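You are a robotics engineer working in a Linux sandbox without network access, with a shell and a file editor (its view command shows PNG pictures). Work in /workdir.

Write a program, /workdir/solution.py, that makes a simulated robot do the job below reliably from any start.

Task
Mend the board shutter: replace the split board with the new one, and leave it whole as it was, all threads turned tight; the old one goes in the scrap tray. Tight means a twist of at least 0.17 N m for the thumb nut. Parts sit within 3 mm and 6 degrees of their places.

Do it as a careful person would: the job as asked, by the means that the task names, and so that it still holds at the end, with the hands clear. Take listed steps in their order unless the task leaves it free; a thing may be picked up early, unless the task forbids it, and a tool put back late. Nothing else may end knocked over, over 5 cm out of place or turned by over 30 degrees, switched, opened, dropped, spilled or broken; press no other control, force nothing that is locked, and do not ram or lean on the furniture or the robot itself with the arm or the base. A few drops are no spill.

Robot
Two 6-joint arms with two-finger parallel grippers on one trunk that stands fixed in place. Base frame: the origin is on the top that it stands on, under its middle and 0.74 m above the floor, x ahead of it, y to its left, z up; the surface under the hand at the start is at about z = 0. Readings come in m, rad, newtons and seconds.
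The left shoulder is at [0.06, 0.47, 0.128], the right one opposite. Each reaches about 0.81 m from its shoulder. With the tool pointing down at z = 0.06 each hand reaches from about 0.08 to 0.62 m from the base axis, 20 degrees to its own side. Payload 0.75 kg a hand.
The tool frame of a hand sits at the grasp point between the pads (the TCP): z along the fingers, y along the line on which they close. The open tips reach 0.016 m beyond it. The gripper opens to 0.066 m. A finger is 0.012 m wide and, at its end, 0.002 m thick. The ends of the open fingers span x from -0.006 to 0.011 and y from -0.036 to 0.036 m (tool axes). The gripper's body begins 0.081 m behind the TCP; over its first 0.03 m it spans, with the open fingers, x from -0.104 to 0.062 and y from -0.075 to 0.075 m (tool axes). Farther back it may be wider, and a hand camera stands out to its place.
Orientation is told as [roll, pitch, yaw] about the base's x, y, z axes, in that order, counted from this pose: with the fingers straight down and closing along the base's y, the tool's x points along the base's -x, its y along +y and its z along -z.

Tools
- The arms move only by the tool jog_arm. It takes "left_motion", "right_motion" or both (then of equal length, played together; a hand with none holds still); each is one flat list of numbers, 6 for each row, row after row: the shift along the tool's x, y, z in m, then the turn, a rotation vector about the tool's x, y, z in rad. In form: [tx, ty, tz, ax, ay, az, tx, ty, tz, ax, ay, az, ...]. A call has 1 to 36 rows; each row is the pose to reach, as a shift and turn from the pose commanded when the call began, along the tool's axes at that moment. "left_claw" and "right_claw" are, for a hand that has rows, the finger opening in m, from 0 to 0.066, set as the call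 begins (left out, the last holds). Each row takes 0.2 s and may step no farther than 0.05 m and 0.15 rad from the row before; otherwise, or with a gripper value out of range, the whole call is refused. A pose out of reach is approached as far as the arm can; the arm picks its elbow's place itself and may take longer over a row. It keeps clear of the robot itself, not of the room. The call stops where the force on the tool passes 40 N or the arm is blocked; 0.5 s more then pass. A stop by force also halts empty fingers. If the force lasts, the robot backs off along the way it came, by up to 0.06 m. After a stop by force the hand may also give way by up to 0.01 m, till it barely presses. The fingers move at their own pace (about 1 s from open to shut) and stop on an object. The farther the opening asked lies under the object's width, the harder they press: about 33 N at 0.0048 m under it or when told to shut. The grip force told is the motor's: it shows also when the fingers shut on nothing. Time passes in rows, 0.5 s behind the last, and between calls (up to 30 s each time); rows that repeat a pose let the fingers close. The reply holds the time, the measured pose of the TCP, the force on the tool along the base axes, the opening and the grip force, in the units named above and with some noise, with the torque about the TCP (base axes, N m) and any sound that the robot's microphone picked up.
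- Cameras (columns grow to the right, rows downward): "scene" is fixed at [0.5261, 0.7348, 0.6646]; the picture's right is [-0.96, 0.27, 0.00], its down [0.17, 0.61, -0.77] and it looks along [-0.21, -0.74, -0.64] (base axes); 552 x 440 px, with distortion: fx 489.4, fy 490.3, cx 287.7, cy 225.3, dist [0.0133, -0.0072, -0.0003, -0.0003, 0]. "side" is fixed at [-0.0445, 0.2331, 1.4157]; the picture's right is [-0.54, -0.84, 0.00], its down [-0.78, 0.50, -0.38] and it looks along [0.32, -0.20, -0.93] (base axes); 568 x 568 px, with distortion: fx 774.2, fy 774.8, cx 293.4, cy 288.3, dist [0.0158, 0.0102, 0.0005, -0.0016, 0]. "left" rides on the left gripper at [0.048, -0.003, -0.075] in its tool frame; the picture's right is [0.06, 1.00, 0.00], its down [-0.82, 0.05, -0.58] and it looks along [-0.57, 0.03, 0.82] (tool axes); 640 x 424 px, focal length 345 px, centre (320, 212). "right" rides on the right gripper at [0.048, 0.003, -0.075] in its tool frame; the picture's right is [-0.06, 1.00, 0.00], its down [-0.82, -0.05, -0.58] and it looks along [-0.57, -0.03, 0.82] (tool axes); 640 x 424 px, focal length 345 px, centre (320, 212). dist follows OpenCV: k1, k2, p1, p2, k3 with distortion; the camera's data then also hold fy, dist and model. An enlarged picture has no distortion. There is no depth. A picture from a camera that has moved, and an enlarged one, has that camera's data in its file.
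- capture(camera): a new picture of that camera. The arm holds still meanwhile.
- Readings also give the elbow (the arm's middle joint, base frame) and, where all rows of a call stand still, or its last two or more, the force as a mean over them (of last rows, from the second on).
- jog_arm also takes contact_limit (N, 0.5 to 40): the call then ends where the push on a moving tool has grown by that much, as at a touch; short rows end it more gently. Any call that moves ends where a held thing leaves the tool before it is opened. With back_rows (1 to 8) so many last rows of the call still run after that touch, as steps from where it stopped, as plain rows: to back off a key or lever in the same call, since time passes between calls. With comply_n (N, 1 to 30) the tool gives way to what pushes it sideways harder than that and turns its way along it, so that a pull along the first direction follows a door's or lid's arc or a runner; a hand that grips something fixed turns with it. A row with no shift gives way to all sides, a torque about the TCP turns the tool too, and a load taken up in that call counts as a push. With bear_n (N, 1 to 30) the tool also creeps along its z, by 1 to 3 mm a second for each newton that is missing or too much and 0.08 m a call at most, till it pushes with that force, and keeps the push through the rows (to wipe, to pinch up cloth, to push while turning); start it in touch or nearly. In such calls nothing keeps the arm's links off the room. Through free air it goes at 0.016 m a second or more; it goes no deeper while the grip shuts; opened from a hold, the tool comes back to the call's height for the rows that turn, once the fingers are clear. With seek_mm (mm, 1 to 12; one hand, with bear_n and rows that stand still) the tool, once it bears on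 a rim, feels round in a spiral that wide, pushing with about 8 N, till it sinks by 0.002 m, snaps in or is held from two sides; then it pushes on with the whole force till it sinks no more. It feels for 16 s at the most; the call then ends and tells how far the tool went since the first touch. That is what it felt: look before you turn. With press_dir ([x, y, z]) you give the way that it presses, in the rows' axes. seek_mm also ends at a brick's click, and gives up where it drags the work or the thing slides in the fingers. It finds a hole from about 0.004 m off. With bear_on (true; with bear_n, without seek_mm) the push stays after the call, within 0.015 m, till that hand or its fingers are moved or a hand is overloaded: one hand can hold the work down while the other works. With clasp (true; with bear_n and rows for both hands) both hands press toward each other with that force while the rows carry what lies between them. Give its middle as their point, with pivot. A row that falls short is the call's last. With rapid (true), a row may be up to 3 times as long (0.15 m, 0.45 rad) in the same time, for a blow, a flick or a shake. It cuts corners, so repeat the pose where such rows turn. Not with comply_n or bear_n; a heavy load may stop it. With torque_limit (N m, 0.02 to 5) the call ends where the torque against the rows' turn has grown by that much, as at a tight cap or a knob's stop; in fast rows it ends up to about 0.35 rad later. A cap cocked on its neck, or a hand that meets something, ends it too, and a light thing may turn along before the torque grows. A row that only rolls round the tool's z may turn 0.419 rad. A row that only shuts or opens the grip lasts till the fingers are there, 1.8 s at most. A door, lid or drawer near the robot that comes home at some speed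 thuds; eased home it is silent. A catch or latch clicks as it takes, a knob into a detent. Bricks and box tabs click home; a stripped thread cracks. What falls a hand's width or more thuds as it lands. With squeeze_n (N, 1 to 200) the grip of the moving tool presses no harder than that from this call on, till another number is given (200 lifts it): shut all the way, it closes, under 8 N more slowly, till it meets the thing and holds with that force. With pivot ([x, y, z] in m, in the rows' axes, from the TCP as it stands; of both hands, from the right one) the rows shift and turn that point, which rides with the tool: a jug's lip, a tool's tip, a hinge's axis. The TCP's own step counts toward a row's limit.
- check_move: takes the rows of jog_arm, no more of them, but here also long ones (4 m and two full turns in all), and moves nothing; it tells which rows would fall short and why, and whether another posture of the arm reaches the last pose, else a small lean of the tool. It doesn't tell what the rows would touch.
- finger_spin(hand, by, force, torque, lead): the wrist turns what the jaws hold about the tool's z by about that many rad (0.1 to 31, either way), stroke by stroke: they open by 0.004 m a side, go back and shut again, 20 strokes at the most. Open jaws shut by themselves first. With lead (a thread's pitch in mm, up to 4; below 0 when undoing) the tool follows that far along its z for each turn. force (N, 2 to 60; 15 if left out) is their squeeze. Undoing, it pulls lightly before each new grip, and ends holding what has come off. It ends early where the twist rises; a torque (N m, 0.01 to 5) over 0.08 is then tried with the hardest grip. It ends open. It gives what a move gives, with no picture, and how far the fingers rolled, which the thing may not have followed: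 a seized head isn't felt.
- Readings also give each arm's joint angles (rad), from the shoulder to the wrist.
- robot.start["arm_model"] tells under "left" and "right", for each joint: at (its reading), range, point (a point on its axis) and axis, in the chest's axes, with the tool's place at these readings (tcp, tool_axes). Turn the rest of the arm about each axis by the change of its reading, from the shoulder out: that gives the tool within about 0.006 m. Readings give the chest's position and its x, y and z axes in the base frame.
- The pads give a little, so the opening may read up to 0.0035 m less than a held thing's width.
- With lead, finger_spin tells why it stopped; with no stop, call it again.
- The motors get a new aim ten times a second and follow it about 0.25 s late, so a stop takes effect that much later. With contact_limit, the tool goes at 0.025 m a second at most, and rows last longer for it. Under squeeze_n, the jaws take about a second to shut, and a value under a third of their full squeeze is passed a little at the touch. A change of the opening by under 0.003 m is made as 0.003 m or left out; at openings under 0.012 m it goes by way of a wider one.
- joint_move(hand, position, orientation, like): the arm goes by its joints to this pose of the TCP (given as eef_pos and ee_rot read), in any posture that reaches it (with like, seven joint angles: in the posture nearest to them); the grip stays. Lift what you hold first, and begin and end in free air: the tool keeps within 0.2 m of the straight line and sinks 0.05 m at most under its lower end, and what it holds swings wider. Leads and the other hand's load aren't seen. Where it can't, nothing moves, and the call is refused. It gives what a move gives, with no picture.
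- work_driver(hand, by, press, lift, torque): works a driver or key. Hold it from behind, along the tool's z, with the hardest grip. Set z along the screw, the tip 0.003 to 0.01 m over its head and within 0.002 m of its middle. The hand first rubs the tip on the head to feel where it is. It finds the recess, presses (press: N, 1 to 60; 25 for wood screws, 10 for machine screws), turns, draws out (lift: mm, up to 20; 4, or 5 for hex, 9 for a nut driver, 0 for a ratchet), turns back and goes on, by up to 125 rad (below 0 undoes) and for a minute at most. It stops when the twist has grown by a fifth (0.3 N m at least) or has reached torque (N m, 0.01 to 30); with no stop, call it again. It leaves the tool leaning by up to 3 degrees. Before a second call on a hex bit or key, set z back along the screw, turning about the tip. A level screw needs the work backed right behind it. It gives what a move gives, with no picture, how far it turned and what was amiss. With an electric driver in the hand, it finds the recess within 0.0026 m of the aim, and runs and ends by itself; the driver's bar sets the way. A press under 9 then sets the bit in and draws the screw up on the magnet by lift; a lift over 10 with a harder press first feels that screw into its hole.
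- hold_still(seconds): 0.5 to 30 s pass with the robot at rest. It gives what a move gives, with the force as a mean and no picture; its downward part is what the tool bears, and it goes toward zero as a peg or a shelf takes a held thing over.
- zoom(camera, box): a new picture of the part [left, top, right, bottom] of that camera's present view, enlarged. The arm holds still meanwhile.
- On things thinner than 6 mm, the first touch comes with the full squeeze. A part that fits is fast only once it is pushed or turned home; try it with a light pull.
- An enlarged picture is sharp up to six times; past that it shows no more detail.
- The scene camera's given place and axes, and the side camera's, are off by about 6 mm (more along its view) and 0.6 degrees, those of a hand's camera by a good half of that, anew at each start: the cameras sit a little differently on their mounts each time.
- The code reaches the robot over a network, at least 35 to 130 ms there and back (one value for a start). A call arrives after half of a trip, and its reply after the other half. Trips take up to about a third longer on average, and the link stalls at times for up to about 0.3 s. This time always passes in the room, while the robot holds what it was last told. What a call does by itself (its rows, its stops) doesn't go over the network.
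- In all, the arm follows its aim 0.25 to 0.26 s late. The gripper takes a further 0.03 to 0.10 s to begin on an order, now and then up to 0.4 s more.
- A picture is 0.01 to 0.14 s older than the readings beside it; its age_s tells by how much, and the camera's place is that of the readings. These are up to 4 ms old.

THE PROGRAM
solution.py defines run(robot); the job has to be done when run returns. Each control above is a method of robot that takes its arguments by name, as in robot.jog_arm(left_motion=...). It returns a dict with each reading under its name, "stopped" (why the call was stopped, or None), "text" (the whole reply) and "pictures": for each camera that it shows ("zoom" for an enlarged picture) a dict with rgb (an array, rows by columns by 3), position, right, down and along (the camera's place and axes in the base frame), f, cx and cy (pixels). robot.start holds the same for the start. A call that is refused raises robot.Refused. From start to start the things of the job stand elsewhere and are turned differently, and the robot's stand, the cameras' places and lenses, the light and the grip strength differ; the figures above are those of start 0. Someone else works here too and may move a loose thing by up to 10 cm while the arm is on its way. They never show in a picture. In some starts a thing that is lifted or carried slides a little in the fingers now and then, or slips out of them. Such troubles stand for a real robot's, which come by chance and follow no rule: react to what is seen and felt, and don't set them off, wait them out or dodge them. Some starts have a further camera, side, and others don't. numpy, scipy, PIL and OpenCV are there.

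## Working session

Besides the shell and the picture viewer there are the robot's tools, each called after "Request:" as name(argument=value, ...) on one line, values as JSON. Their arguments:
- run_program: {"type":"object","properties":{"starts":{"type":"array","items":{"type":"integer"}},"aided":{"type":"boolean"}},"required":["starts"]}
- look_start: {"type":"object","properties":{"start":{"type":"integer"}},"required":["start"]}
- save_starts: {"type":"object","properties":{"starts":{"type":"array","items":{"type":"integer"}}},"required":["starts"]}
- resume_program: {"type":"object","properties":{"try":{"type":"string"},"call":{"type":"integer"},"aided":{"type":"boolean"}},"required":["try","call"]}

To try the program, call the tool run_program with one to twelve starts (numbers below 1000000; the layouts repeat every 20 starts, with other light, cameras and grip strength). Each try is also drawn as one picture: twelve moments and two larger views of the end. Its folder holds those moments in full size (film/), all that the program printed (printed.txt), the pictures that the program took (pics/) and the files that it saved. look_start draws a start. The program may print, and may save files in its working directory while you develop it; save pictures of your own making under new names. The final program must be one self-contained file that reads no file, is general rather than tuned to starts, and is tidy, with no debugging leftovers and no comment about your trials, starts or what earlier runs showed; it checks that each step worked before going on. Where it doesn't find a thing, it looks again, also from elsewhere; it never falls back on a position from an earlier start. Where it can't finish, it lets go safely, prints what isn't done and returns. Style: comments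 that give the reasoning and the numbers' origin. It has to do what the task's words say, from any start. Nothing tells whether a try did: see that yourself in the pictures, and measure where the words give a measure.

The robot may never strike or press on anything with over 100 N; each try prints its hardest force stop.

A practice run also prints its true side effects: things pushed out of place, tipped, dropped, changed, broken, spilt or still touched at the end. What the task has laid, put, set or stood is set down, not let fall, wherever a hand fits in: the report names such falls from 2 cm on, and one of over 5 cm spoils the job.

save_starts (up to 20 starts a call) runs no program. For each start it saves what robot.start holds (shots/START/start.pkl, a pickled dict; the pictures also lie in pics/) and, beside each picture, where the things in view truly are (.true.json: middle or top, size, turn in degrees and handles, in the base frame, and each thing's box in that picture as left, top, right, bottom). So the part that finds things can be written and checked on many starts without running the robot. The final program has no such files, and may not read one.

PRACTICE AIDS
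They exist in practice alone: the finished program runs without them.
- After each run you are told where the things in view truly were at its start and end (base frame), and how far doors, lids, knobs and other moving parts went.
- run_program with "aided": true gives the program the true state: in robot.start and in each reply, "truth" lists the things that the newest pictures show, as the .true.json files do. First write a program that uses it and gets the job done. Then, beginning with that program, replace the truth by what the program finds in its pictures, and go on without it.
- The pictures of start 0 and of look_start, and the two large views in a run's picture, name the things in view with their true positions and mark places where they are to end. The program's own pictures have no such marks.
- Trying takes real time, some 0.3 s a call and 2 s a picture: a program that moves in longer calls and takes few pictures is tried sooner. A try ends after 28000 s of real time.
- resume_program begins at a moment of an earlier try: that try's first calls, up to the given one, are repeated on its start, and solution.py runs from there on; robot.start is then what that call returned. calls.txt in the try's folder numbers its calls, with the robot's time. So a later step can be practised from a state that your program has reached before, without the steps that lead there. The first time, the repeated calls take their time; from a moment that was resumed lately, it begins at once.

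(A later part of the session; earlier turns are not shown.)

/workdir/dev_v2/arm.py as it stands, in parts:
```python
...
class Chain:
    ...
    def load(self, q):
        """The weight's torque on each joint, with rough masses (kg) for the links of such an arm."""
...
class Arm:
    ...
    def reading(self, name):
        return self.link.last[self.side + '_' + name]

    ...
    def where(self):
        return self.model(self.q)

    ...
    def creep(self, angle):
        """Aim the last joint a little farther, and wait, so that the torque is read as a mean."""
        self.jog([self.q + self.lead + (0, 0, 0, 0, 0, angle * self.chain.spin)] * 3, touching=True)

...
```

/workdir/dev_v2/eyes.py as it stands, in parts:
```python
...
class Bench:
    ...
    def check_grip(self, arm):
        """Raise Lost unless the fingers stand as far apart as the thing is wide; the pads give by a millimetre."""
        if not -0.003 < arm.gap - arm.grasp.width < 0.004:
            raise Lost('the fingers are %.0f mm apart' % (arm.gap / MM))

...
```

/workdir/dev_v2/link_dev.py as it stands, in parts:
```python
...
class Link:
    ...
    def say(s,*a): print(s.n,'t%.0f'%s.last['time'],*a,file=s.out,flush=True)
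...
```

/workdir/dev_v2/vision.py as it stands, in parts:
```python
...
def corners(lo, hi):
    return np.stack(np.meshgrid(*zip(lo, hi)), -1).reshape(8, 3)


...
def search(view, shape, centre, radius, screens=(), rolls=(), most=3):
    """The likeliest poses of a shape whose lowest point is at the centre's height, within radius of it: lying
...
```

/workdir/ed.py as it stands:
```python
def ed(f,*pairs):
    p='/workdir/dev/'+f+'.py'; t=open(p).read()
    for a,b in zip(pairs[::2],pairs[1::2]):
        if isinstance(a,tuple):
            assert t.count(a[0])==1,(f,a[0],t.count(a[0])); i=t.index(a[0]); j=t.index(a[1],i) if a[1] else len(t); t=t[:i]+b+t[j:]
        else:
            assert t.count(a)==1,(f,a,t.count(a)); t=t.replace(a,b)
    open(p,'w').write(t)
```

```bash
cd /workdir; d=$(ls -d runs/018*); grep -A4 "PROBE\|   !" $d/out.txt | grep -v "fix\|confirm"
```

```text
57 t105 PROBE near right nut 
 [[ -19  -44  -86 -107 -142 -177 -199 -232 -269 -293 -318 -358 -382 -414 -438 -475 -499 -536 -560 -595 -629 -651 -681 -712 -737 -773]
 [ -11  -16   -4  -13   -8   -3  -11   -8   -1   -7  -12   -2   -8   -6  -12   -5  -11   -4  -10   -5   -1   -9   -9   -8  -13   -7]
 [-160 -230 -120 -160 -130 -100 -130 -120  -40  -80  -60  -60  -80 -100  -80  -40  -80  -40  -40  -60  -50  -90  -40  -60  -50  -40]
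 [ 239  239  239  239  239  239  239  239  239  239  239  239  239  239  239  239  239  239  239  239  239  239  239  239  239  239]]
91 t145 PROBE near right nut 
 [[-744 -691 -639 -588 -545 -491 -444 -393 -344 -295 -246 -192 -143  -98  -47    2   52  104  152  211  258  316  361  401  447  492  553  593  640  698  745  799  850  913]
 [  14   11    9    8   15   11   14   13   14   15   16   12   13   18   17   18   18   16   18    9   12    4    9   19   23   28   17   27   30   22   25   21   20    7]
 [  20   70   40   80  110   80   80   70   80  100  120  130  190  190  220  250  210  240  200  140  -20  -20   70  210  240  300  380  370  400  340  400  290  160  100]
 [ 239  239  239  239  239  239  239  239  239  239  239  239  239  239  239  239  239  239  236  236  229  226  223  223  223  223  223  223  223  226  226  229  226  223]]
100 t156    ! jog_arm stopped in row 3 (right hand): the held thing left the tool; the commanded pose is now the measured one
121 t182 PROBE near right nut 
 [[ 879  824  776  728  682  630  581  534  468  429  380  323  270  218  178  129   75   29  -16  -67 -117 -173 -222 -274 -323 -375 -423 -477 -526 -574]
 [  -9   -4   -6   -8  -12  -10  -11  -14    0  -11  -12   -5   -2    0  -10  -11   -7  -11  -16  -15  -15   -9  -10   -8   -9   -7   -9   -5   -6   -8]
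 [ -40 -140 -170 -220 -280 -190 -310 -250  -50  -70  -70  -40  -20  -40  -40  -30  -20  -70  -30  -60  -50  -50  -70  -50  -90 -120  -90  -90  -80  -80]
 [ 220  214  214  211  211  208  208  205    0    0    0    0    0    0    0    0    0    0    0    0    0    0    0    0    0    0    0    0    0    0]]
--
159 t230 PROBE far right nut 
 [[ -18  -49  -81 -110 -135 -168 -201 -227 -262 -288 -322 -351 -381 -418 -446 -470 -503 -528 -568 -592 -629 -653 -679 -713 -742 -772]
 [ -12  -11   -9  -10  -15  -12   -9  -13   -8  -12   -8   -9   -9   -2   -4  -10   -7  -12   -2   -8   -1   -7  -11   -7   -8   -8]
 [-230 -200 -170 -140  -70 -120  -90 -150 -110  -60 -110 -120  -70 -100  -70  -60  -50  -40  -30  -80  -40  -40  -50  -40  -60  -60]
 [ 239  239  239  239  239  239  239  239  239  239  239  239  239  239  239  239  239  239  239  239  239  239  239  239  239  239]]
--
199 t285 PROBE near left nut 
 [[  47   95  138  196  246  299  349  390  440  486  533  587  632  679  730  781  835  885  939  985 1044 1093 1147 1199 1243 1295 1339 1388 1433 1482]
 [   3    5   12    4    4    1    1   10   10   14   17   13   18   21   20   19   15   15   11   15    6    7    3    1    7    5   11   12   17   18]
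 [ 220  200  200  140   60  -80   70  230  300  320  360  350  450  500  470  500  400  420  420  330  210  190  110   70  150  220  330  320  380  230]
 [ 239  239  236  236  232  226  223  223  223  223  223  223  223  223  226  229  232  232  236  236  236  232  229  223  220  217  217  217  217  214]]
--
235 t332 PROBE far left nut 
 [[ -25  -56  -86 -114 -142 -180 -208 -238 -266 -299 -329 -351 -391 -419 -444 -475 -503 -529 -559 -596 -618 -660 -685 -707 -742 -770]
 [  -5   -4   -4   -6   -8    0   -2   -2   -4   -1   -1   -9    1   -1   -6   -5   -7  -11  -11   -4  -12    0   -5  -13   -8  -10]
 [-170 -170 -160 -100 -130  -90 -100  -60  -80  -80  -90 -110  -50  -60 -100  -20  -50 -100  -90  -70  -80  -50  -40 -100 -100  -30]
 [ 239  239  239  239  239  239  239  239  239  239  239  239  239  239  239  239  239  239  239  239  239  239  239  239  239  239]]
```

```bash
cd /workdir; cat > /tmp/a.py <<'E'
import pickle,glob,numpy as np,re
for d in sorted(glob.glob('runs/013*')+glob.glob('runs/014*')):
    log=pickle.load(open(d+'/log.pkl','rb')); out=[]
    for s in('left','right'):
        g=[r[s+'_grip_force'] for n,k,r in log if 0.02<r[s+'_finger_gap']<0.025 and r[s+'_grip_force']>10]
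        tq=[abs(r[s+'_ft_torque'][2]) for n,k,r in log if n=='jog_arm' and s+'_motion' in k and len(k[s+'_motion'])>60 and abs(k[s+'_motion'][-1])>.5 and r[s+'_finger_gap']<0.025 and not r['stopped']]
        out.append('%s grip %.1f free %.3f+-%.3f'%(s[0],np.median(g),np.mean(tq),np.std(tq)))
    t=open(d+'/out.txt').read().split('\n'); tr=[t[i+3].strip(' []').split() for i,l in enumerate(t) if re.search(r'tight .* nut',l) and '=====' not in l]
    gp=[t[i+4].strip(' []').split() for i,l in enumerate(t) if re.search(r'tight .* nut',l) and '=====' not in l]
    print(d[5:],*out,[' '.join(x[-3:])+'/%d/'%len(x)+g[-1] for x,g in zip(tr,gp)])
E
python3 - < /tmp/a.py
```

```text
013_start0 l grip 33.0 free 0.048+-0.020 r grip 33.0 free 0.041+-0.020 ['240 280 320/3/222', '310 280 370/3/222', '200 290 320/3/222', '230 280 320/3/222']
013_start1 l grip 33.0 free 0.073+-0.022 r grip 33.0 free 0.055+-0.023 ['240 260 320/3/223', '260 300 320/5/223', '280 310 380/5/223', '240 340/2/223']
013_start10 l grip 32.9 free 0.063+-0.026 r grip 33.0 free 0.057+-0.031 ['270 350/2/222', '280 280 330/3/222', '230 300 370/4/222', '300 290 370/4/224']
013_start11 l grip 33.1 free 0.047+-0.017 r grip 33.0 free 0.064+-0.025 ['280 300 340/3/223', '250 290 350/3/223', '260 330/2/223', '240 350/2/223']
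013_start2 l grip 32.9 free 0.058+-0.028 r grip 33.0 free 0.055+-0.023 ['290 280 350/5/222', '260 300 320/3/222', '250 250 370/3/222', '250 340/2/222']
013_start3 l grip 33.0 free 0.044+-0.024 r grip 33.0 free 0.059+-0.024 ['250 240 330/3/223', '270 290 320/5/223', '250 280 330/3/223', '270 300 410/3/223']
013_start4 l grip 33.0 free 0.050+-0.026 r grip 33.1 free 0.049+-0.021 []
013_start5 l grip 33.0 free 0.048+-0.015 r grip 32.8 free 0.049+-0.023 []
013_start6 l grip 33.0 free 0.049+-0.018 r grip 33.0 free 0.056+-0.027 ['230 300 360/4/222', '260 340/2/222', '220 250 330/3/222', '260 250 350/3/222']
013_start7 l grip 33.1 free 0.069+-0.027 r grip 33.0 free 0.061+-0.027 ['240 280 330/3/222', '240 270 340/3/222', '260 290 320/3/222', '270 280 410/4/224']
013_start8 l grip 33.0 free 0.047+-0.020 r grip 33.0 free 0.045+-0.019 ['240 310 330/3/221', '300 260 400/4/223', '270 300 370/4/221', '270 260 380/4/221']
013_start9 l grip 33.0 free 0.061+-0.025 r grip 33.1 free 0.061+-0.024 ['290 350/2/223', '300 280 380/3/223', '310 310 360/4/223', '270 300 340/3/223']
014_start2 l grip 33.0 free 0.053+-0.026 r grip 33.0 free 0.049+-0.023 ['310 300 360/3/222', '290 310 390/5/225', '250 320 390/5/222', '290 310 350/4/222']
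014_start4 l grip 33.0 free 0.052+-0.021 r grip 33.0 free 0.049+-0.024 ['270 330 340/5/223', '260 330 380/4/223', '280 330 460/5/223', '310 330 350/4/223']
014_start5 l grip 33.0 free 0.056+-0.019 r grip 33.0 free 0.065+-0.024 ['310 320 400/6/223', '300 320 340/4/223', '300 280 350/3/223', '270 330 380/11/223']
014_start7 l grip 33.0 free 0.066+-0.020 r grip 32.9 free 0.061+-0.022 ['310 300 340/4/222', '280 290 370/5/224', '290 360/2/222', '250 320 340/3/222']
```

```bash
cd /workdir; cat > /tmp/e.py <<'E'
from ed import ed
ed('run_dev',("        if cfg.get('probe'):","        for arm in job.arms: job.withdraw"),"")
ed('job',("TIGHT = 0.33","\n\n\nclass Job"),
"""# Twists in N m as they read. 0.17 is asked; the wrist's friction adds up to 0.075, and a mean of three readings is
# 0.015 unsure. The aim lies higher, yet under the 0.4 at which the pads ride over the nut's corners.
TIGHT, TIGHT_AIM = 0.26, 0.30""",
("        before = arm.twist\n        trace = []  # dev","        self.link.say('tight'"),
"""        before, felt = arm.twist, [0.0] * 3
        trace = []  # dev
        while np.mean(felt[-3:]) < TIGHT_AIM and arm.twist + arm.lead[5] * arm.chain.spin < before + 0.8:
            arm.creep(0.05)
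            self.check_grip(arm)
            felt.append(abs(arm.reading('ft_torque')[2]))
            trace.append((arm.twist * 1e3, arm.lead[5] * arm.chain.spin * 1e3, abs(arm.reading('ft_torque')[2]) * 1e3, arm.gap * 1e4, np.linalg.norm((arm.where() - nut.T)[:2, 3]) * 1e4))  # dev
        nut.tight = np.convolve(felt, np.ones(3) / 3).max() > TIGHT
""")
E
python3 - < /tmp/e.py; echo '{"until":99}' > dev/cfg.json; ./mk dev; rm ck/*
```

```text
1628 lines dev
```

Request:
run_program(starts=[13,14,15,16,17,18,19,20,21,22,23,24])

```text
start 13: the program ran to its end; ended at 1113 s after 533 calls; force stops 0; side effects: none; picture: runs/019_start13/film.png
truly, at the start (base frame, m): new board middle [0.471, -0.275, 0.031], turned -90.0 degrees; strap hinge middle [0.289, 0.05, 0.053], turned -90.0 degrees; strap hinge middle [0.289, -0.16, 0.053], turned -90.0 degrees; thumb nut middle [0.229, 0.05, 0.056], turned -90.0 degrees; thumb nut middle [0.371, 0.05, 0.056], turned -90.0 degrees; thumb nut middle [0.229, -0.16, 0.056], turned -90.0 degrees; thumb nut middle [0.371, -0.16, 0.056], turned -90.0 degrees; split board middle [0.3, -0.055, 0.037], turned -90.0 degrees; scrap top [0.47, 0.18, 0.016], turned -90.0 degrees; board shutter middle [0.3, -0.055, 0.036], turned -90.0 degrees; repair jig board middle [0.346, -0.055, 0.012], turned -90.0 degrees; nut dish middle [0.3, -0.365, 0.019], turned -90.0 degrees; scrap tray middle [0.47, 0.18, 0.027], turned -90.0 degrees; leaflet middle [0.626, -0.055, 0.133], turned -90.0 degrees
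truly, at the end (base frame, m): new board middle [0.3, -0.055, 0.037], turned -90.0 degrees; strap hinge middle [0.288, 0.049, 0.053], turned -90.0 degrees; strap hinge middle [0.287, -0.159, 0.053], turned -90.0 degrees; thumb nut middle [0.228, 0.05, 0.056], turned 143.0 degrees; thumb nut middle [0.37, 0.05, 0.056], turned 46.0 degrees; thumb nut middle [0.228, -0.16, 0.056], turned 31.0 degrees; thumb nut middle [0.37, -0.16, 0.056], turned 54.0 degrees; split board middle [0.472, 0.181, 0.023], turned -90.0 degrees; scrap top [0.47, 0.18, 0.016], turned -90.0 degrees; nut dish middle [0.3, -0.365, 0.019], turned -90.0 degrees; scrap tray middle [0.47, 0.18, 0.027], turned -90.0 degrees; board shutter middle [0.299, -0.055, 0.036], turned -90.0 degrees; repair jig board middle [0.346, -0.055, 0.012], turned -90.0 degrees
done at 1112.8

start 14: the program ran to its end; ended at 1054 s after 502 calls; force stops 0; side effects: none; picture: runs/019_start14/film.png
truly, at the start (base frame, m): new board middle [0.471, -0.275, 0.031], turned -90.0 degrees; strap hinge middle [0.289, 0.05, 0.053], turned -90.0 degrees; strap hinge middle [0.289, -0.16, 0.053], turned -90.0 degrees; thumb nut middle [0.229, 0.05, 0.056], turned -90.0 degrees; thumb nut middle [0.371, 0.05, 0.056], turned -90.0 degrees; thumb nut middle [0.229, -0.16, 0.056], turned -90.0 degrees; thumb nut middle [0.371, -0.16, 0.056], turned -90.0 degrees; split board middle [0.3, -0.055, 0.037], turned -90.0 degrees; scrap top [0.47, 0.18, 0.016], turned -90.0 degrees; scrap tray middle [0.47, 0.18, 0.027], turned -90.0 degrees; board shutter middle [0.3, -0.055, 0.036], turned -90.0 degrees; repair jig board middle [0.346, -0.055, 0.012], turned -90.0 degrees; nut dish middle [0.3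, -0.365, 0.019], turned -90.0 degrees; leaflet middle [0.626, -0.055, 0.133], turned -90.0 degrees
truly, at the end (base frame, m): new board middle [0.299, -0.056, 0.037], turned -90.0 degrees; strap hinge middle [0.287, 0.049, 0.053], turned -90.0 degrees; strap hinge middle [0.288, -0.16, 0.053], turned -90.0 degrees; thumb nut middle [0.228, 0.05, 0.056], turned 142.0 degrees; thumb nut middle [0.37, 0.05, 0.056], turned 145.0 degrees; thumb nut middle [0.228, -0.16, 0.056], turned 7.0 degrees; thumb nut middle [0.37, -0.16, 0.056], turned 54.0 degrees; split board middle [0.469, 0.179, 0.023], turned -90.0 degrees; scrap top [0.47, 0.18, 0.016], turned -90.0 degrees; nut dish middle [0.3, -0.365, 0.019], turned -90.0 degrees; scrap tray middle [0.47, 0.18, 0.027], turned -90.0 degrees; board shutter middle [0.299, -0.055, 0.036], turned -90.0 degrees; repair jig board middle [0.346, -0.055, 0.012], turned -90.0 degrees
done at 1054.2

start 15: the program ran to its end; ended at 1080 s after 509 calls; force stops 0; side effects: none; picture: runs/019_start15/film.png
truly, at the start (base frame, m): new board middle [0.471, -0.275, 0.031], turned -90.0 degrees; strap hinge middle [0.289, 0.05, 0.053], turned -90.0 degrees; strap hinge middle [0.289, -0.16, 0.053], turned -90.0 degrees; thumb nut middle [0.229, 0.05, 0.056], turned -90.0 degrees; thumb nut middle [0.371, 0.05, 0.056], turned -90.0 degrees; thumb nut middle [0.229, -0.16, 0.056], turned -90.0 degrees; thumb nut middle [0.371, -0.16, 0.056], turned -90.0 degrees; split board middle [0.3, -0.055, 0.037], turned -90.0 degrees; scrap top [0.47, 0.18, 0.016], turned -90.0 degrees; board shutter middle [0.3, -0.055, 0.036], turned -90.0 degrees; repair jig board middle [0.346, -0.055, 0.012], turned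 -90.0 degrees; scrap tray middle [0.47, 0.18, 0.027], turned -90.0 degrees; nut dish middle [0.3, -0.365, 0.019], turned -90.0 degrees; leaflet middle [0.626, -0.055, 0.133], turned -90.0 degrees
truly, at the end (base frame, m): new board middle [0.3, -0.054, 0.037], turned -90.0 degrees; strap hinge middle [0.288, 0.051, 0.053], turned -90.0 degrees; strap hinge middle [0.288, -0.159, 0.053], turned -90.0 degrees; thumb nut middle [0.228, 0.051, 0.056], turned 143.0 degrees; thumb nut middle [0.37, 0.051, 0.056], turned 144.0 degrees; thumb nut middle [0.228, -0.159, 0.056], turned 10.0 degrees; thumb nut middle [0.37, -0.159, 0.056], turned 55.0 degrees; split board middle [0.471, 0.182, 0.023], turned -90.0 degrees; scrap top [0.47, 0.18, 0.016], turned -90.0 degrees; nut dish middle [0.3, -0.365, 0.019], turned -90.0 degrees; roller sleeve middle [0.327, 0.682, 0.056], turned -90.0 degrees; paint caddy middle [0.311, 0.755, 0.036], turned -90.0 degrees; scrap tray middle [0.47, 0.18, 0.027], turned -90.0 degrees; board shutter middle [0.299, -0.054, 0.036], turned -90.0 degrees; repair jig board middle [0.346, -0.055, 0.012], turned -90.0 degrees
done at 1079.9

start 16: the program ran to its end; ended at 1088 s after 542 calls; force stops 0; side effects: none; picture: runs/019_start16/film.png
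truly, at the start (base frame, m): new board middle [0.471, -0.275, 0.031], turned -90.0 degrees; strap hinge middle [0.289, 0.05, 0.053], turned -90.0 degrees; strap hinge middle [0.289, -0.16, 0.053], turned -90.0 degrees; thumb nut middle [0.229, 0.05, 0.056], turned -90.0 degrees; thumb nut middle [0.371, 0.05, 0.056], turned -90.0 degrees; thumb nut middle [0.229, -0.16, 0.056], turned -90.0 degrees; thumb nut middle [0.371, -0.16, 0.056], turned -90.0 degrees; split board middle [0.3, -0.055, 0.037], turned -90.0 degrees; scrap top [0.47, 0.18, 0.016], turned -90.0 degrees; board shutter middle [0.3, -0.055, 0.036], turned -90.0 degrees; repair jig board middle [0.346, -0.055, 0.012], turned -90.0 degrees; scrap tray middle [0.47, 0.18, 0.027], turned -90.0 degrees; leaflet middle [0.626, -0.055, 0.133], turned -90.0 degrees; nut dish middle [0.3, -0.365, 0.019], turned -90.0 degrees
truly, at the end (base frame, m): new board middle [0.3, -0.055, 0.037], turned -90.0 degrees; strap hinge middle [0.29, 0.05, 0.053], turned -90.0 degrees; strap hinge middle [0.288, -0.161, 0.053], turned -90.0 degrees; thumb nut middle [0.23, 0.051, 0.056], turned 143.0 degrees; thumb nut middle [0.372, 0.05, 0.056], turned 147.0 degrees; thumb nut middle [0.229, -0.159, 0.056], turned 7.0 degrees; thumb nut middle [0.371, -0.16, 0.056], turned 55.0 degrees; split board middle [0.472, 0.181, 0.023], turned -90.0 degrees; scrap top [0.47, 0.18, 0.016], turned -90.0 degrees; nut dish middle [0.3, -0.365, 0.019], turned -90.0 degrees; scrap tray middle [0.47, 0.18, 0.027], turned -90.0 degrees; board shutter middle [0.3, -0.055, 0.036], turned -90.0 degrees; repair jig board middle [0.346, -0.055, 0.012], turned -90.0 degrees
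done at 1088.2

start 17: the program ran to its end; ended at 1080 s after 493 calls; force stops 0; side effects: none; picture: runs/019_start17/film.png
truly, at the start (base frame, m): new board middle [0.471, -0.275, 0.031], turned -90.0 degrees; strap hinge middle [0.289, 0.05, 0.053], turned -90.0 degrees; strap hinge middle [0.289, -0.16, 0.053], turned -90.0 degrees; thumb nut middle [0.229, 0.05, 0.056], turned -90.0 degrees; thumb nut middle [0.371, 0.05, 0.056], turned -90.0 degrees; thumb nut middle [0.229, -0.16, 0.056], turned -90.0 degrees; thumb nut middle [0.371, -0.16, 0.056], turned -90.0 degrees; split board middle [0.3, -0.055, 0.037], turned -90.0 degrees; scrap top [0.47, 0.18, 0.016], turned -90.0 degrees; board shutter middle [0.3, -0.055, 0.036], turned -90.0 degrees; repair jig board middle [0.346, -0.055, 0.012], turned -90.0 degrees; scrap tray middle [0.47, 0.18, 0.027], turned -90.0 degrees; nut dish middle [0.3, -0.365, 0.019], turned -90.0 degrees; leaflet middle [0.626, -0.055, 0.133], turned -90.0 degrees
truly, at the end (base frame, m): new board middle [0.299, -0.054, 0.037], turned -90.0 degrees; strap hinge middle [0.288, 0.05, 0.053], turned -90.0 degrees; strap hinge middle [0.288, -0.16, 0.053], turned -90.0 degrees; thumb nut middle [0.228, 0.051, 0.056], turned 144.0 degrees; thumb nut middle [0.37, 0.05, 0.056], turned 145.0 degrees; thumb nut middle [0.228, -0.159, 0.056], turned 27.0 degrees; thumb nut middle [0.37, -0.16, 0.056], turned 55.0 degrees; split board middle [0.472, 0.178, 0.023], turned -90.0 degrees; scrap top [0.47, 0.18, 0.016], turned -90.0 degrees; nut dish middle [0.3, -0.365, 0.019], turned -90.0 degrees; roller sleeve middle [0.327, 0.682, 0.056], turned -90.0 degrees; scrap tray middle [0.47, 0.18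, 0.027], turned -90.0 degrees; paint caddy middle [0.311, 0.755, 0.036], turned -90.0 degrees; board shutter middle [0.299, -0.054, 0.036], turned -90.0 degrees; repair jig board middle [0.346, -0.055, 0.012], turned -90.0 degrees
done at 1079.8

start 18: the program ran to its end; ended at 1373 s after 644 calls; force stops 4, the hardest at 43 N; side effects: none; picture: runs/019_start18/film.png
truly, at the start (base frame, m): new board middle [0.471, -0.275, 0.031], turned -90.0 degrees; strap hinge middle [0.289, 0.05, 0.053], turned -90.0 degrees; strap hinge middle [0.289, -0.16, 0.053], turned -90.0 degrees; thumb nut middle [0.229, 0.05, 0.056], turned -90.0 degrees; thumb nut middle [0.371, 0.05, 0.056], turned -90.0 degrees; thumb nut middle [0.229, -0.16, 0.056], turned -90.0 degrees; thumb nut middle [0.371, -0.16, 0.056], turned -90.0 degrees; split board middle [0.3, -0.055, 0.037], turned -90.0 degrees; scrap top [0.47, 0.18, 0.016], turned -90.0 degrees; board shutter middle [0.3, -0.055, 0.036], turned -90.0 degrees; scrap tray middle [0.47, 0.18, 0.027], turned -90.0 degrees; repair jig board middle [0.346, -0.055, 0.012], turned -90.0 degrees; nut dish middle [0.3, -0.365, 0.019], turned -90.0 degrees; leaflet middle [0.626, -0.055, 0.133], turned -90.0 degrees
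truly, at the end (base frame, m): new board middle [0.305, -0.061, 0.043], turned -91.0 degrees; strap hinge middle [0.293, 0.044, 0.058], turned -91.0 degrees; strap hinge middle [0.29, -0.165, 0.058], turned -91.0 degrees; thumb nut middle [0.234, 0.045, 0.058], turned 144.0 degrees; thumb nut middle [0.376, 0.043, 0.066], turned -160.0 degrees; thumb nut middle [0.231, -0.165, 0.058], turned 20.0 degrees; thumb nut middle [0.373, -0.167, 0.066], turned 50.0 degrees; split board middle [0.475, 0.177, 0.023], turned -90.0 degrees; scrap top [0.474, 0.174, 0.016], turned -90.0 degrees; nut dish middle [0.303, -0.371, 0.019], turned -90.0 degrees; scrap tray middle [0.474, 0.174, 0.027], turned -90.0 degrees; board shutter middle [0.305, -0.061, 0.042], turned -91.0 degrees; repair jig board middle [0.35, -0.061, 0.012], turned -90.0 degrees
done at 1373.4

start 19: the program ran to its end; ended at 1067 s after 492 calls; force stops 0; side effects: none; picture: runs/019_start19/film.png
truly, at the start (base frame, m): new board middle [0.471, -0.275, 0.031], turned -90.0 degrees; strap hinge middle [0.289, 0.05, 0.053], turned -90.0 degrees; strap hinge middle [0.289, -0.16, 0.053], turned -90.0 degrees; thumb nut middle [0.229, 0.05, 0.056], turned -90.0 degrees; thumb nut middle [0.371, 0.05, 0.056], turned -90.0 degrees; thumb nut middle [0.229, -0.16, 0.056], turned -90.0 degrees; thumb nut middle [0.371, -0.16, 0.056], turned -90.0 degrees; split board middle [0.3, -0.055, 0.037], turned -90.0 degrees; scrap top [0.47, 0.18, 0.016], turned -90.0 degrees; board shutter middle [0.3, -0.055, 0.036], turned -90.0 degrees; repair jig board middle [0.346, -0.055, 0.012], turned -90.0 degrees; scrap tray middle [0.47, 0.18, 0.027], turned -90.0 degrees; leaflet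 middle [0.626, -0.055, 0.133], turned -90.0 degrees; nut dish middle [0.3, -0.365, 0.019], turned -90.0 degrees
truly, at the end (base frame, m): new board middle [0.3, -0.056, 0.037], turned -90.0 degrees; strap hinge middle [0.288, 0.049, 0.053], turned -90.0 degrees; strap hinge middle [0.288, -0.159, 0.053], turned -90.0 degrees; thumb nut middle [0.229, 0.05, 0.056], turned 143.0 degrees; thumb nut middle [0.371, 0.049, 0.056], turned 143.0 degrees; thumb nut middle [0.228, -0.16, 0.056], turned 22.0 degrees; thumb nut middle [0.37, -0.161, 0.056], turned 56.0 degrees; split board middle [0.474, 0.181, 0.023], turned -90.0 degrees; scrap top [0.471, 0.18, 0.016], turned -90.0 degrees; nut dish middle [0.3, -0.365, 0.019], turned -90.0 degrees; scrap tray middle [0.471, 0.18, 0.027], turned -90.0 degrees; board shutter middle [0.3, -0.055, 0.036], turned -90.0 degrees; repair jig board middle [0.346, -0.055, 0.012], turned -90.0 degrees
done at 1067.4

start 20: the program ran to its end; ended at 1106 s after 517 calls; force stops 0; side effects: none; picture: runs/019_start20/film.png
truly, at the start (base frame, m): new board middle [0.471, -0.275, 0.031], turned -90.0 degrees; strap hinge middle [0.289, 0.05, 0.053], turned -90.0 degrees; strap hinge middle [0.289, -0.16, 0.053], turned -90.0 degrees; thumb nut middle [0.229, 0.05, 0.056], turned -90.0 degrees; thumb nut middle [0.371, 0.05, 0.056], turned -90.0 degrees; thumb nut middle [0.229, -0.16, 0.056], turned -90.0 degrees; thumb nut middle [0.371, -0.16, 0.056], turned -90.0 degrees; split board middle [0.3, -0.055, 0.037], turned -90.0 degrees; scrap top [0.47, 0.18, 0.016], turned -90.0 degrees; board shutter middle [0.3, -0.055, 0.036], turned -90.0 degrees; repair jig board middle [0.346, -0.055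, 0.012], turned -90.0 degrees; nut dish middle [0.3, -0.365, 0.019], turned -90.0 degrees; scrap tray middle [0.47, 0.18, 0.027], turned -90.0 degrees; leaflet middle [0.631, -0.045, 0.133], turned -90.0 degrees
truly, at the end (base frame, m): new board middle [0.298, -0.055, 0.037], turned -90.0 degrees; strap hinge middle [0.288, 0.051, 0.053], turned -90.0 degrees; strap hinge middle [0.287, -0.159, 0.053], turned -90.0 degrees; thumb nut middle [0.228, 0.051, 0.056], turned 143.0 degrees; thumb nut middle [0.37, 0.05, 0.056], turned 146.0 degrees; thumb nut middle [0.228, -0.159, 0.056], turned 7.0 degrees; thumb nut middle [0.37, -0.16, 0.056], turned 52.0 degrees; split board middle [0.47, 0.182, 0.023], turned -90.0 degrees; scrap top [0.47, 0.18, 0.016], turned -90.0 degrees; nut dish middle [0.3, -0.365, 0.019], turned -90.0 degrees; roller sleeve middle [0.327, 0.682, 0.056], turned -90.0 degrees; paint caddy middle [0.311, 0.755, 0.036], turned -90.0 degrees; scrap tray middle [0.47, 0.18, 0.027], turned -90.0 degrees; board shutter middle [0.299, -0.055, 0.036], turned -90.0 degrees; repair jig board middle [0.346, -0.055, 0.012], turned -90.0 degrees
done at 1105.8

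start 21: the program ran to its end; ended at 1106 s after 504 calls; force stops 0; side effects: none; picture: runs/019_start21/film.png
truly, at the start (base frame, m): new board middle [0.471, -0.275, 0.031], turned -90.0 degrees; strap hinge middle [0.289, 0.05, 0.053], turned -90.0 degrees; strap hinge middle [0.289, -0.16, 0.053], turned -90.0 degrees; thumb nut middle [0.229, 0.05, 0.056], turned -90.0 degrees; thumb nut middle [0.371, 0.05, 0.056], turned -90.0 degrees; thumb nut middle [0.229, -0.16, 0.056], turned -90.0 degrees; thumb nut middle [0.371, -0.16, 0.056], turned -90.0 degrees; split board middle [0.3, -0.055, 0.037], turned -90.0 degrees; scrap top [0.47, 0.18, 0.016], turned -90.0 degrees; board shutter middle [0.3, -0.055, 0.036], turned -90.0 degrees; scrap tray middle [0.47, 0.18, 0.027], turned -90.0 degrees; repair jig board middle [0.346, -0.055, 0.012], turned -90.0 degrees; nut dish middle [0.3, -0.365, 0.019], turned -90.0 degrees; leaflet middle [0.629, -0.092, 0.133], turned -91.0 degrees
truly, at the end (base frame, m): new board middle [0.3, -0.055, 0.037], turned -90.0 degrees; strap hinge middle [0.289, 0.049, 0.053], turned -90.0 degrees; strap hinge middle [0.288, -0.16, 0.053], turned -90.0 degrees; thumb nut middle [0.229, 0.05, 0.056], turned 144.0 degrees; thumb nut middle [0.371, 0.049, 0.056], turned 146.0 degrees; thumb nut middle [0.229, -0.16, 0.056], turned 28.0 degrees; thumb nut middle [0.371, -0.161, 0.056], turned 55.0 degrees; split board middle [0.472, 0.18, 0.023], turned -90.0 degrees; scrap top [0.47, 0.18, 0.016], turned -90.0 degrees; nut dish middle [0.3, -0.365, 0.019], turned -90.0 degrees; scrap tray middle [0.47, 0.18, 0.027], turned -90.0 degrees; board shutter middle [0.3, -0.055, 0.036], turned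 -90.0 degrees; repair jig board middle [0.346, -0.055, 0.012], turned -90.0 degrees
done at 1105.8

start 22: the program ran to its end; ended at 1120 s after 529 calls; force stops 0; side effects: none; picture: runs/019_start22/film.png
truly, at the start (base frame, m): new board middle [0.471, -0.225, 0.031], turned -90.0 degrees; strap hinge middle [0.289, 0.1, 0.053], turned -90.0 degrees; strap hinge middle [0.289, -0.11, 0.053], turned -90.0 degrees; thumb nut middle [0.229, 0.1, 0.056], turned -90.0 degrees; thumb nut middle [0.371, 0.1, 0.056], turned -90.0 degrees; thumb nut middle [0.229, -0.11, 0.056], turned -90.0 degrees; thumb nut middle [0.371, -0.11, 0.056], turned -90.0 degrees; split board middle [0.3, -0.005, 0.037], turned -90.0 degrees; scrap top [0.47, 0.23, 0.016], turned -90.0 degrees; board shutter middle [0.3, -0.005, 0.036], turned -90.0 degrees; repair jig board middle [0.346, -0.005, 0.012], turned -90.0 degrees; scrap tray middle [0.47, 0.23, 0.027], turned -90.0 degrees; nut dish middle [0.3, -0.315, 0.019], turned -90.0 degrees; leaflet middle [0.626, -0.005, 0.133], turned -90.0 degrees
truly, at the end (base frame, m): new board middle [0.299, -0.004, 0.037], turned -90.0 degrees; strap hinge middle [0.289, 0.101, 0.053], turned -90.0 degrees; strap hinge middle [0.289, -0.109, 0.053], turned -90.0 degrees; thumb nut middle [0.229, 0.101, 0.056], turned 146.0 degrees; thumb nut middle [0.371, 0.101, 0.056], turned 145.0 degrees; thumb nut middle [0.229, -0.109, 0.056], turned 9.0 degrees; thumb nut middle [0.371, -0.109, 0.056], turned 55.0 degrees; split board middle [0.471, 0.23, 0.023], turned -90.0 degrees; scrap top [0.47, 0.23, 0.016], turned -90.0 degrees; nut dish middle [0.3, -0.315, 0.019], turned -90.0 degrees; roller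 sleeve middle [0.327, 0.732, 0.056], turned -90.0 degrees; scrap tray middle [0.47, 0.23, 0.027], turned -90.0 degrees; blue tester pot middle [0.181, 0.732, 0.034], turned 0.0 degrees; roller sleeve middle [0.327, 0.805, 0.056], turned -90.0 degrees; paint caddy middle [0.311, 0.805, 0.036], turned -90.0 degrees
done at 1120.4

start 23: the program ran to its end; ended at 1630 s after 789 calls; force stops 1, the hardest at 40 N; side effects: none; picture: runs/019_start23/film.png
truly, at the start (base frame, m): new board middle [0.471, -0.275, 0.031], turned -90.0 degrees; strap hinge middle [0.289, 0.05, 0.053], turned -90.0 degrees; strap hinge middle [0.289, -0.16, 0.053], turned -90.0 degrees; thumb nut middle [0.229, 0.05, 0.056], turned -90.0 degrees; thumb nut middle [0.371, 0.05, 0.056], turned -90.0 degrees; thumb nut middle [0.229, -0.16, 0.056], turned -90.0 degrees; thumb nut middle [0.371, -0.16, 0.056], turned -90.0 degrees; split board middle [0.3, -0.055, 0.037], turned -90.0 degrees; scrap top [0.47, 0.18, 0.016], turned -90.0 degrees; board shutter middle [0.3, -0.055, 0.036], turned -90.0 degrees; repair jig board middle [0.346, -0.055, 0.012], turned -90.0 degrees; scrap tray middle [0.47, 0.18, 0.027], turned -90.0 degrees; nut dish middle [0.3, -0.365, 0.019], turned -90.0 degrees; leaflet middle [0.626, -0.055, 0.133], turned -90.0 degrees
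truly, at the end (base frame, m): new board middle [0.3, -0.053, 0.037], turned -90.0 degrees; strap hinge middle [0.288, 0.051, 0.053], turned -91.0 degrees; strap hinge middle [0.289, -0.158, 0.053], turned -90.0 degrees; thumb nut middle [0.229, 0.051, 0.056], turned 143.0 degrees; thumb nut middle [0.371, 0.051, 0.056], turned -36.0 degrees; thumb nut middle [-0.02, -0.067, 0.011], turned 151.0 degrees; thumb nut middle [0.37, -0.159, 0.056], turned 54.0 degrees; split board middle [0.47, 0.182, 0.023], turned -90.0 degrees; scrap top [0.47, 0.18, 0.016], turned -90.0 degrees; nut dish middle [0.3, -0.365, 0.019], turned -90.0 degrees; roller sleeve middle [0.327, 0.682, 0.056], turned -90.0 degrees; scrap tray middle [0.47, 0.18, 0.027], turned -90.0 degrees; paint caddy middle [0.311, 0.755, 0.036], turned -90.0 degrees; board shutter middle [0.3, -0.054, 0.036], turned -90.0 degrees; repair jig board middle [0.346, -0.055, 0.012], turned -90.0 degrees
FAILED fit and tighten the near right nut Trouble('the right arm does not reach [0.126 0.059 0.101]')

start 24: the program ran to its end; ended at 1081 s after 524 calls; force stops 0; side effects: none; picture: runs/019_start24/film.png
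truly, at the start (base frame, m): new board middle [0.471, -0.225, 0.031], turned -90.0 degrees; strap hinge middle [0.289, 0.1, 0.053], turned -90.0 degrees; strap hinge middle [0.289, -0.11, 0.053], turned -90.0 degrees; thumb nut middle [0.229, 0.1, 0.056], turned -90.0 degrees; thumb nut middle [0.371, 0.1, 0.056], turned -90.0 degrees; thumb nut middle [0.229, -0.11, 0.056], turned -90.0 degrees; thumb nut middle [0.371, -0.11, 0.056], turned -90.0 degrees; split board middle [0.3, -0.005, 0.037], turned -90.0 degrees; scrap top [0.47, 0.23, 0.016], turned -90.0 degrees; board shutter middle [0.3, -0.005, 0.036], turned -90.0 degrees; repair jig board middle [0.346, -0.005, 0.012], turned -90.0 degrees; nut dish middle [0.3, -0.315, 0.019], turned -90.0 degrees; scrap tray middle [0.47, 0.23, 0.027], turned -90.0 degrees; leaflet middle [0.626, -0.005, 0.133], turned -90.0 degrees
truly, at the end (base frame, m): new board middle [0.3, -0.005, 0.037], turned -90.0 degrees; strap hinge middle [0.289, 0.099, 0.053], turned -90.0 degrees; strap hinge middle [0.287, -0.111, 0.053], turned -90.0 degrees; thumb nut middle [0.229, 0.1, 0.056], turned 142.0 degrees; thumb nut middle [0.371, 0.1, 0.056], turned 144.0 degrees; thumb nut middle [0.228, -0.11, 0.056], turned 7.0 degrees; thumb nut middle [0.37, -0.11, 0.056], turned 53.0 degrees; split board middle [0.47, 0.232, 0.023], turned -90.0 degrees; scrap top [0.47, 0.23, 0.016], turned -90.0 degrees; nut dish middle [0.3, -0.315, 0.019], turned -90.0 degrees; scrap tray middle [0.47, 0.23, 0.027], turned -90.0 degrees
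done at 1081.2
```

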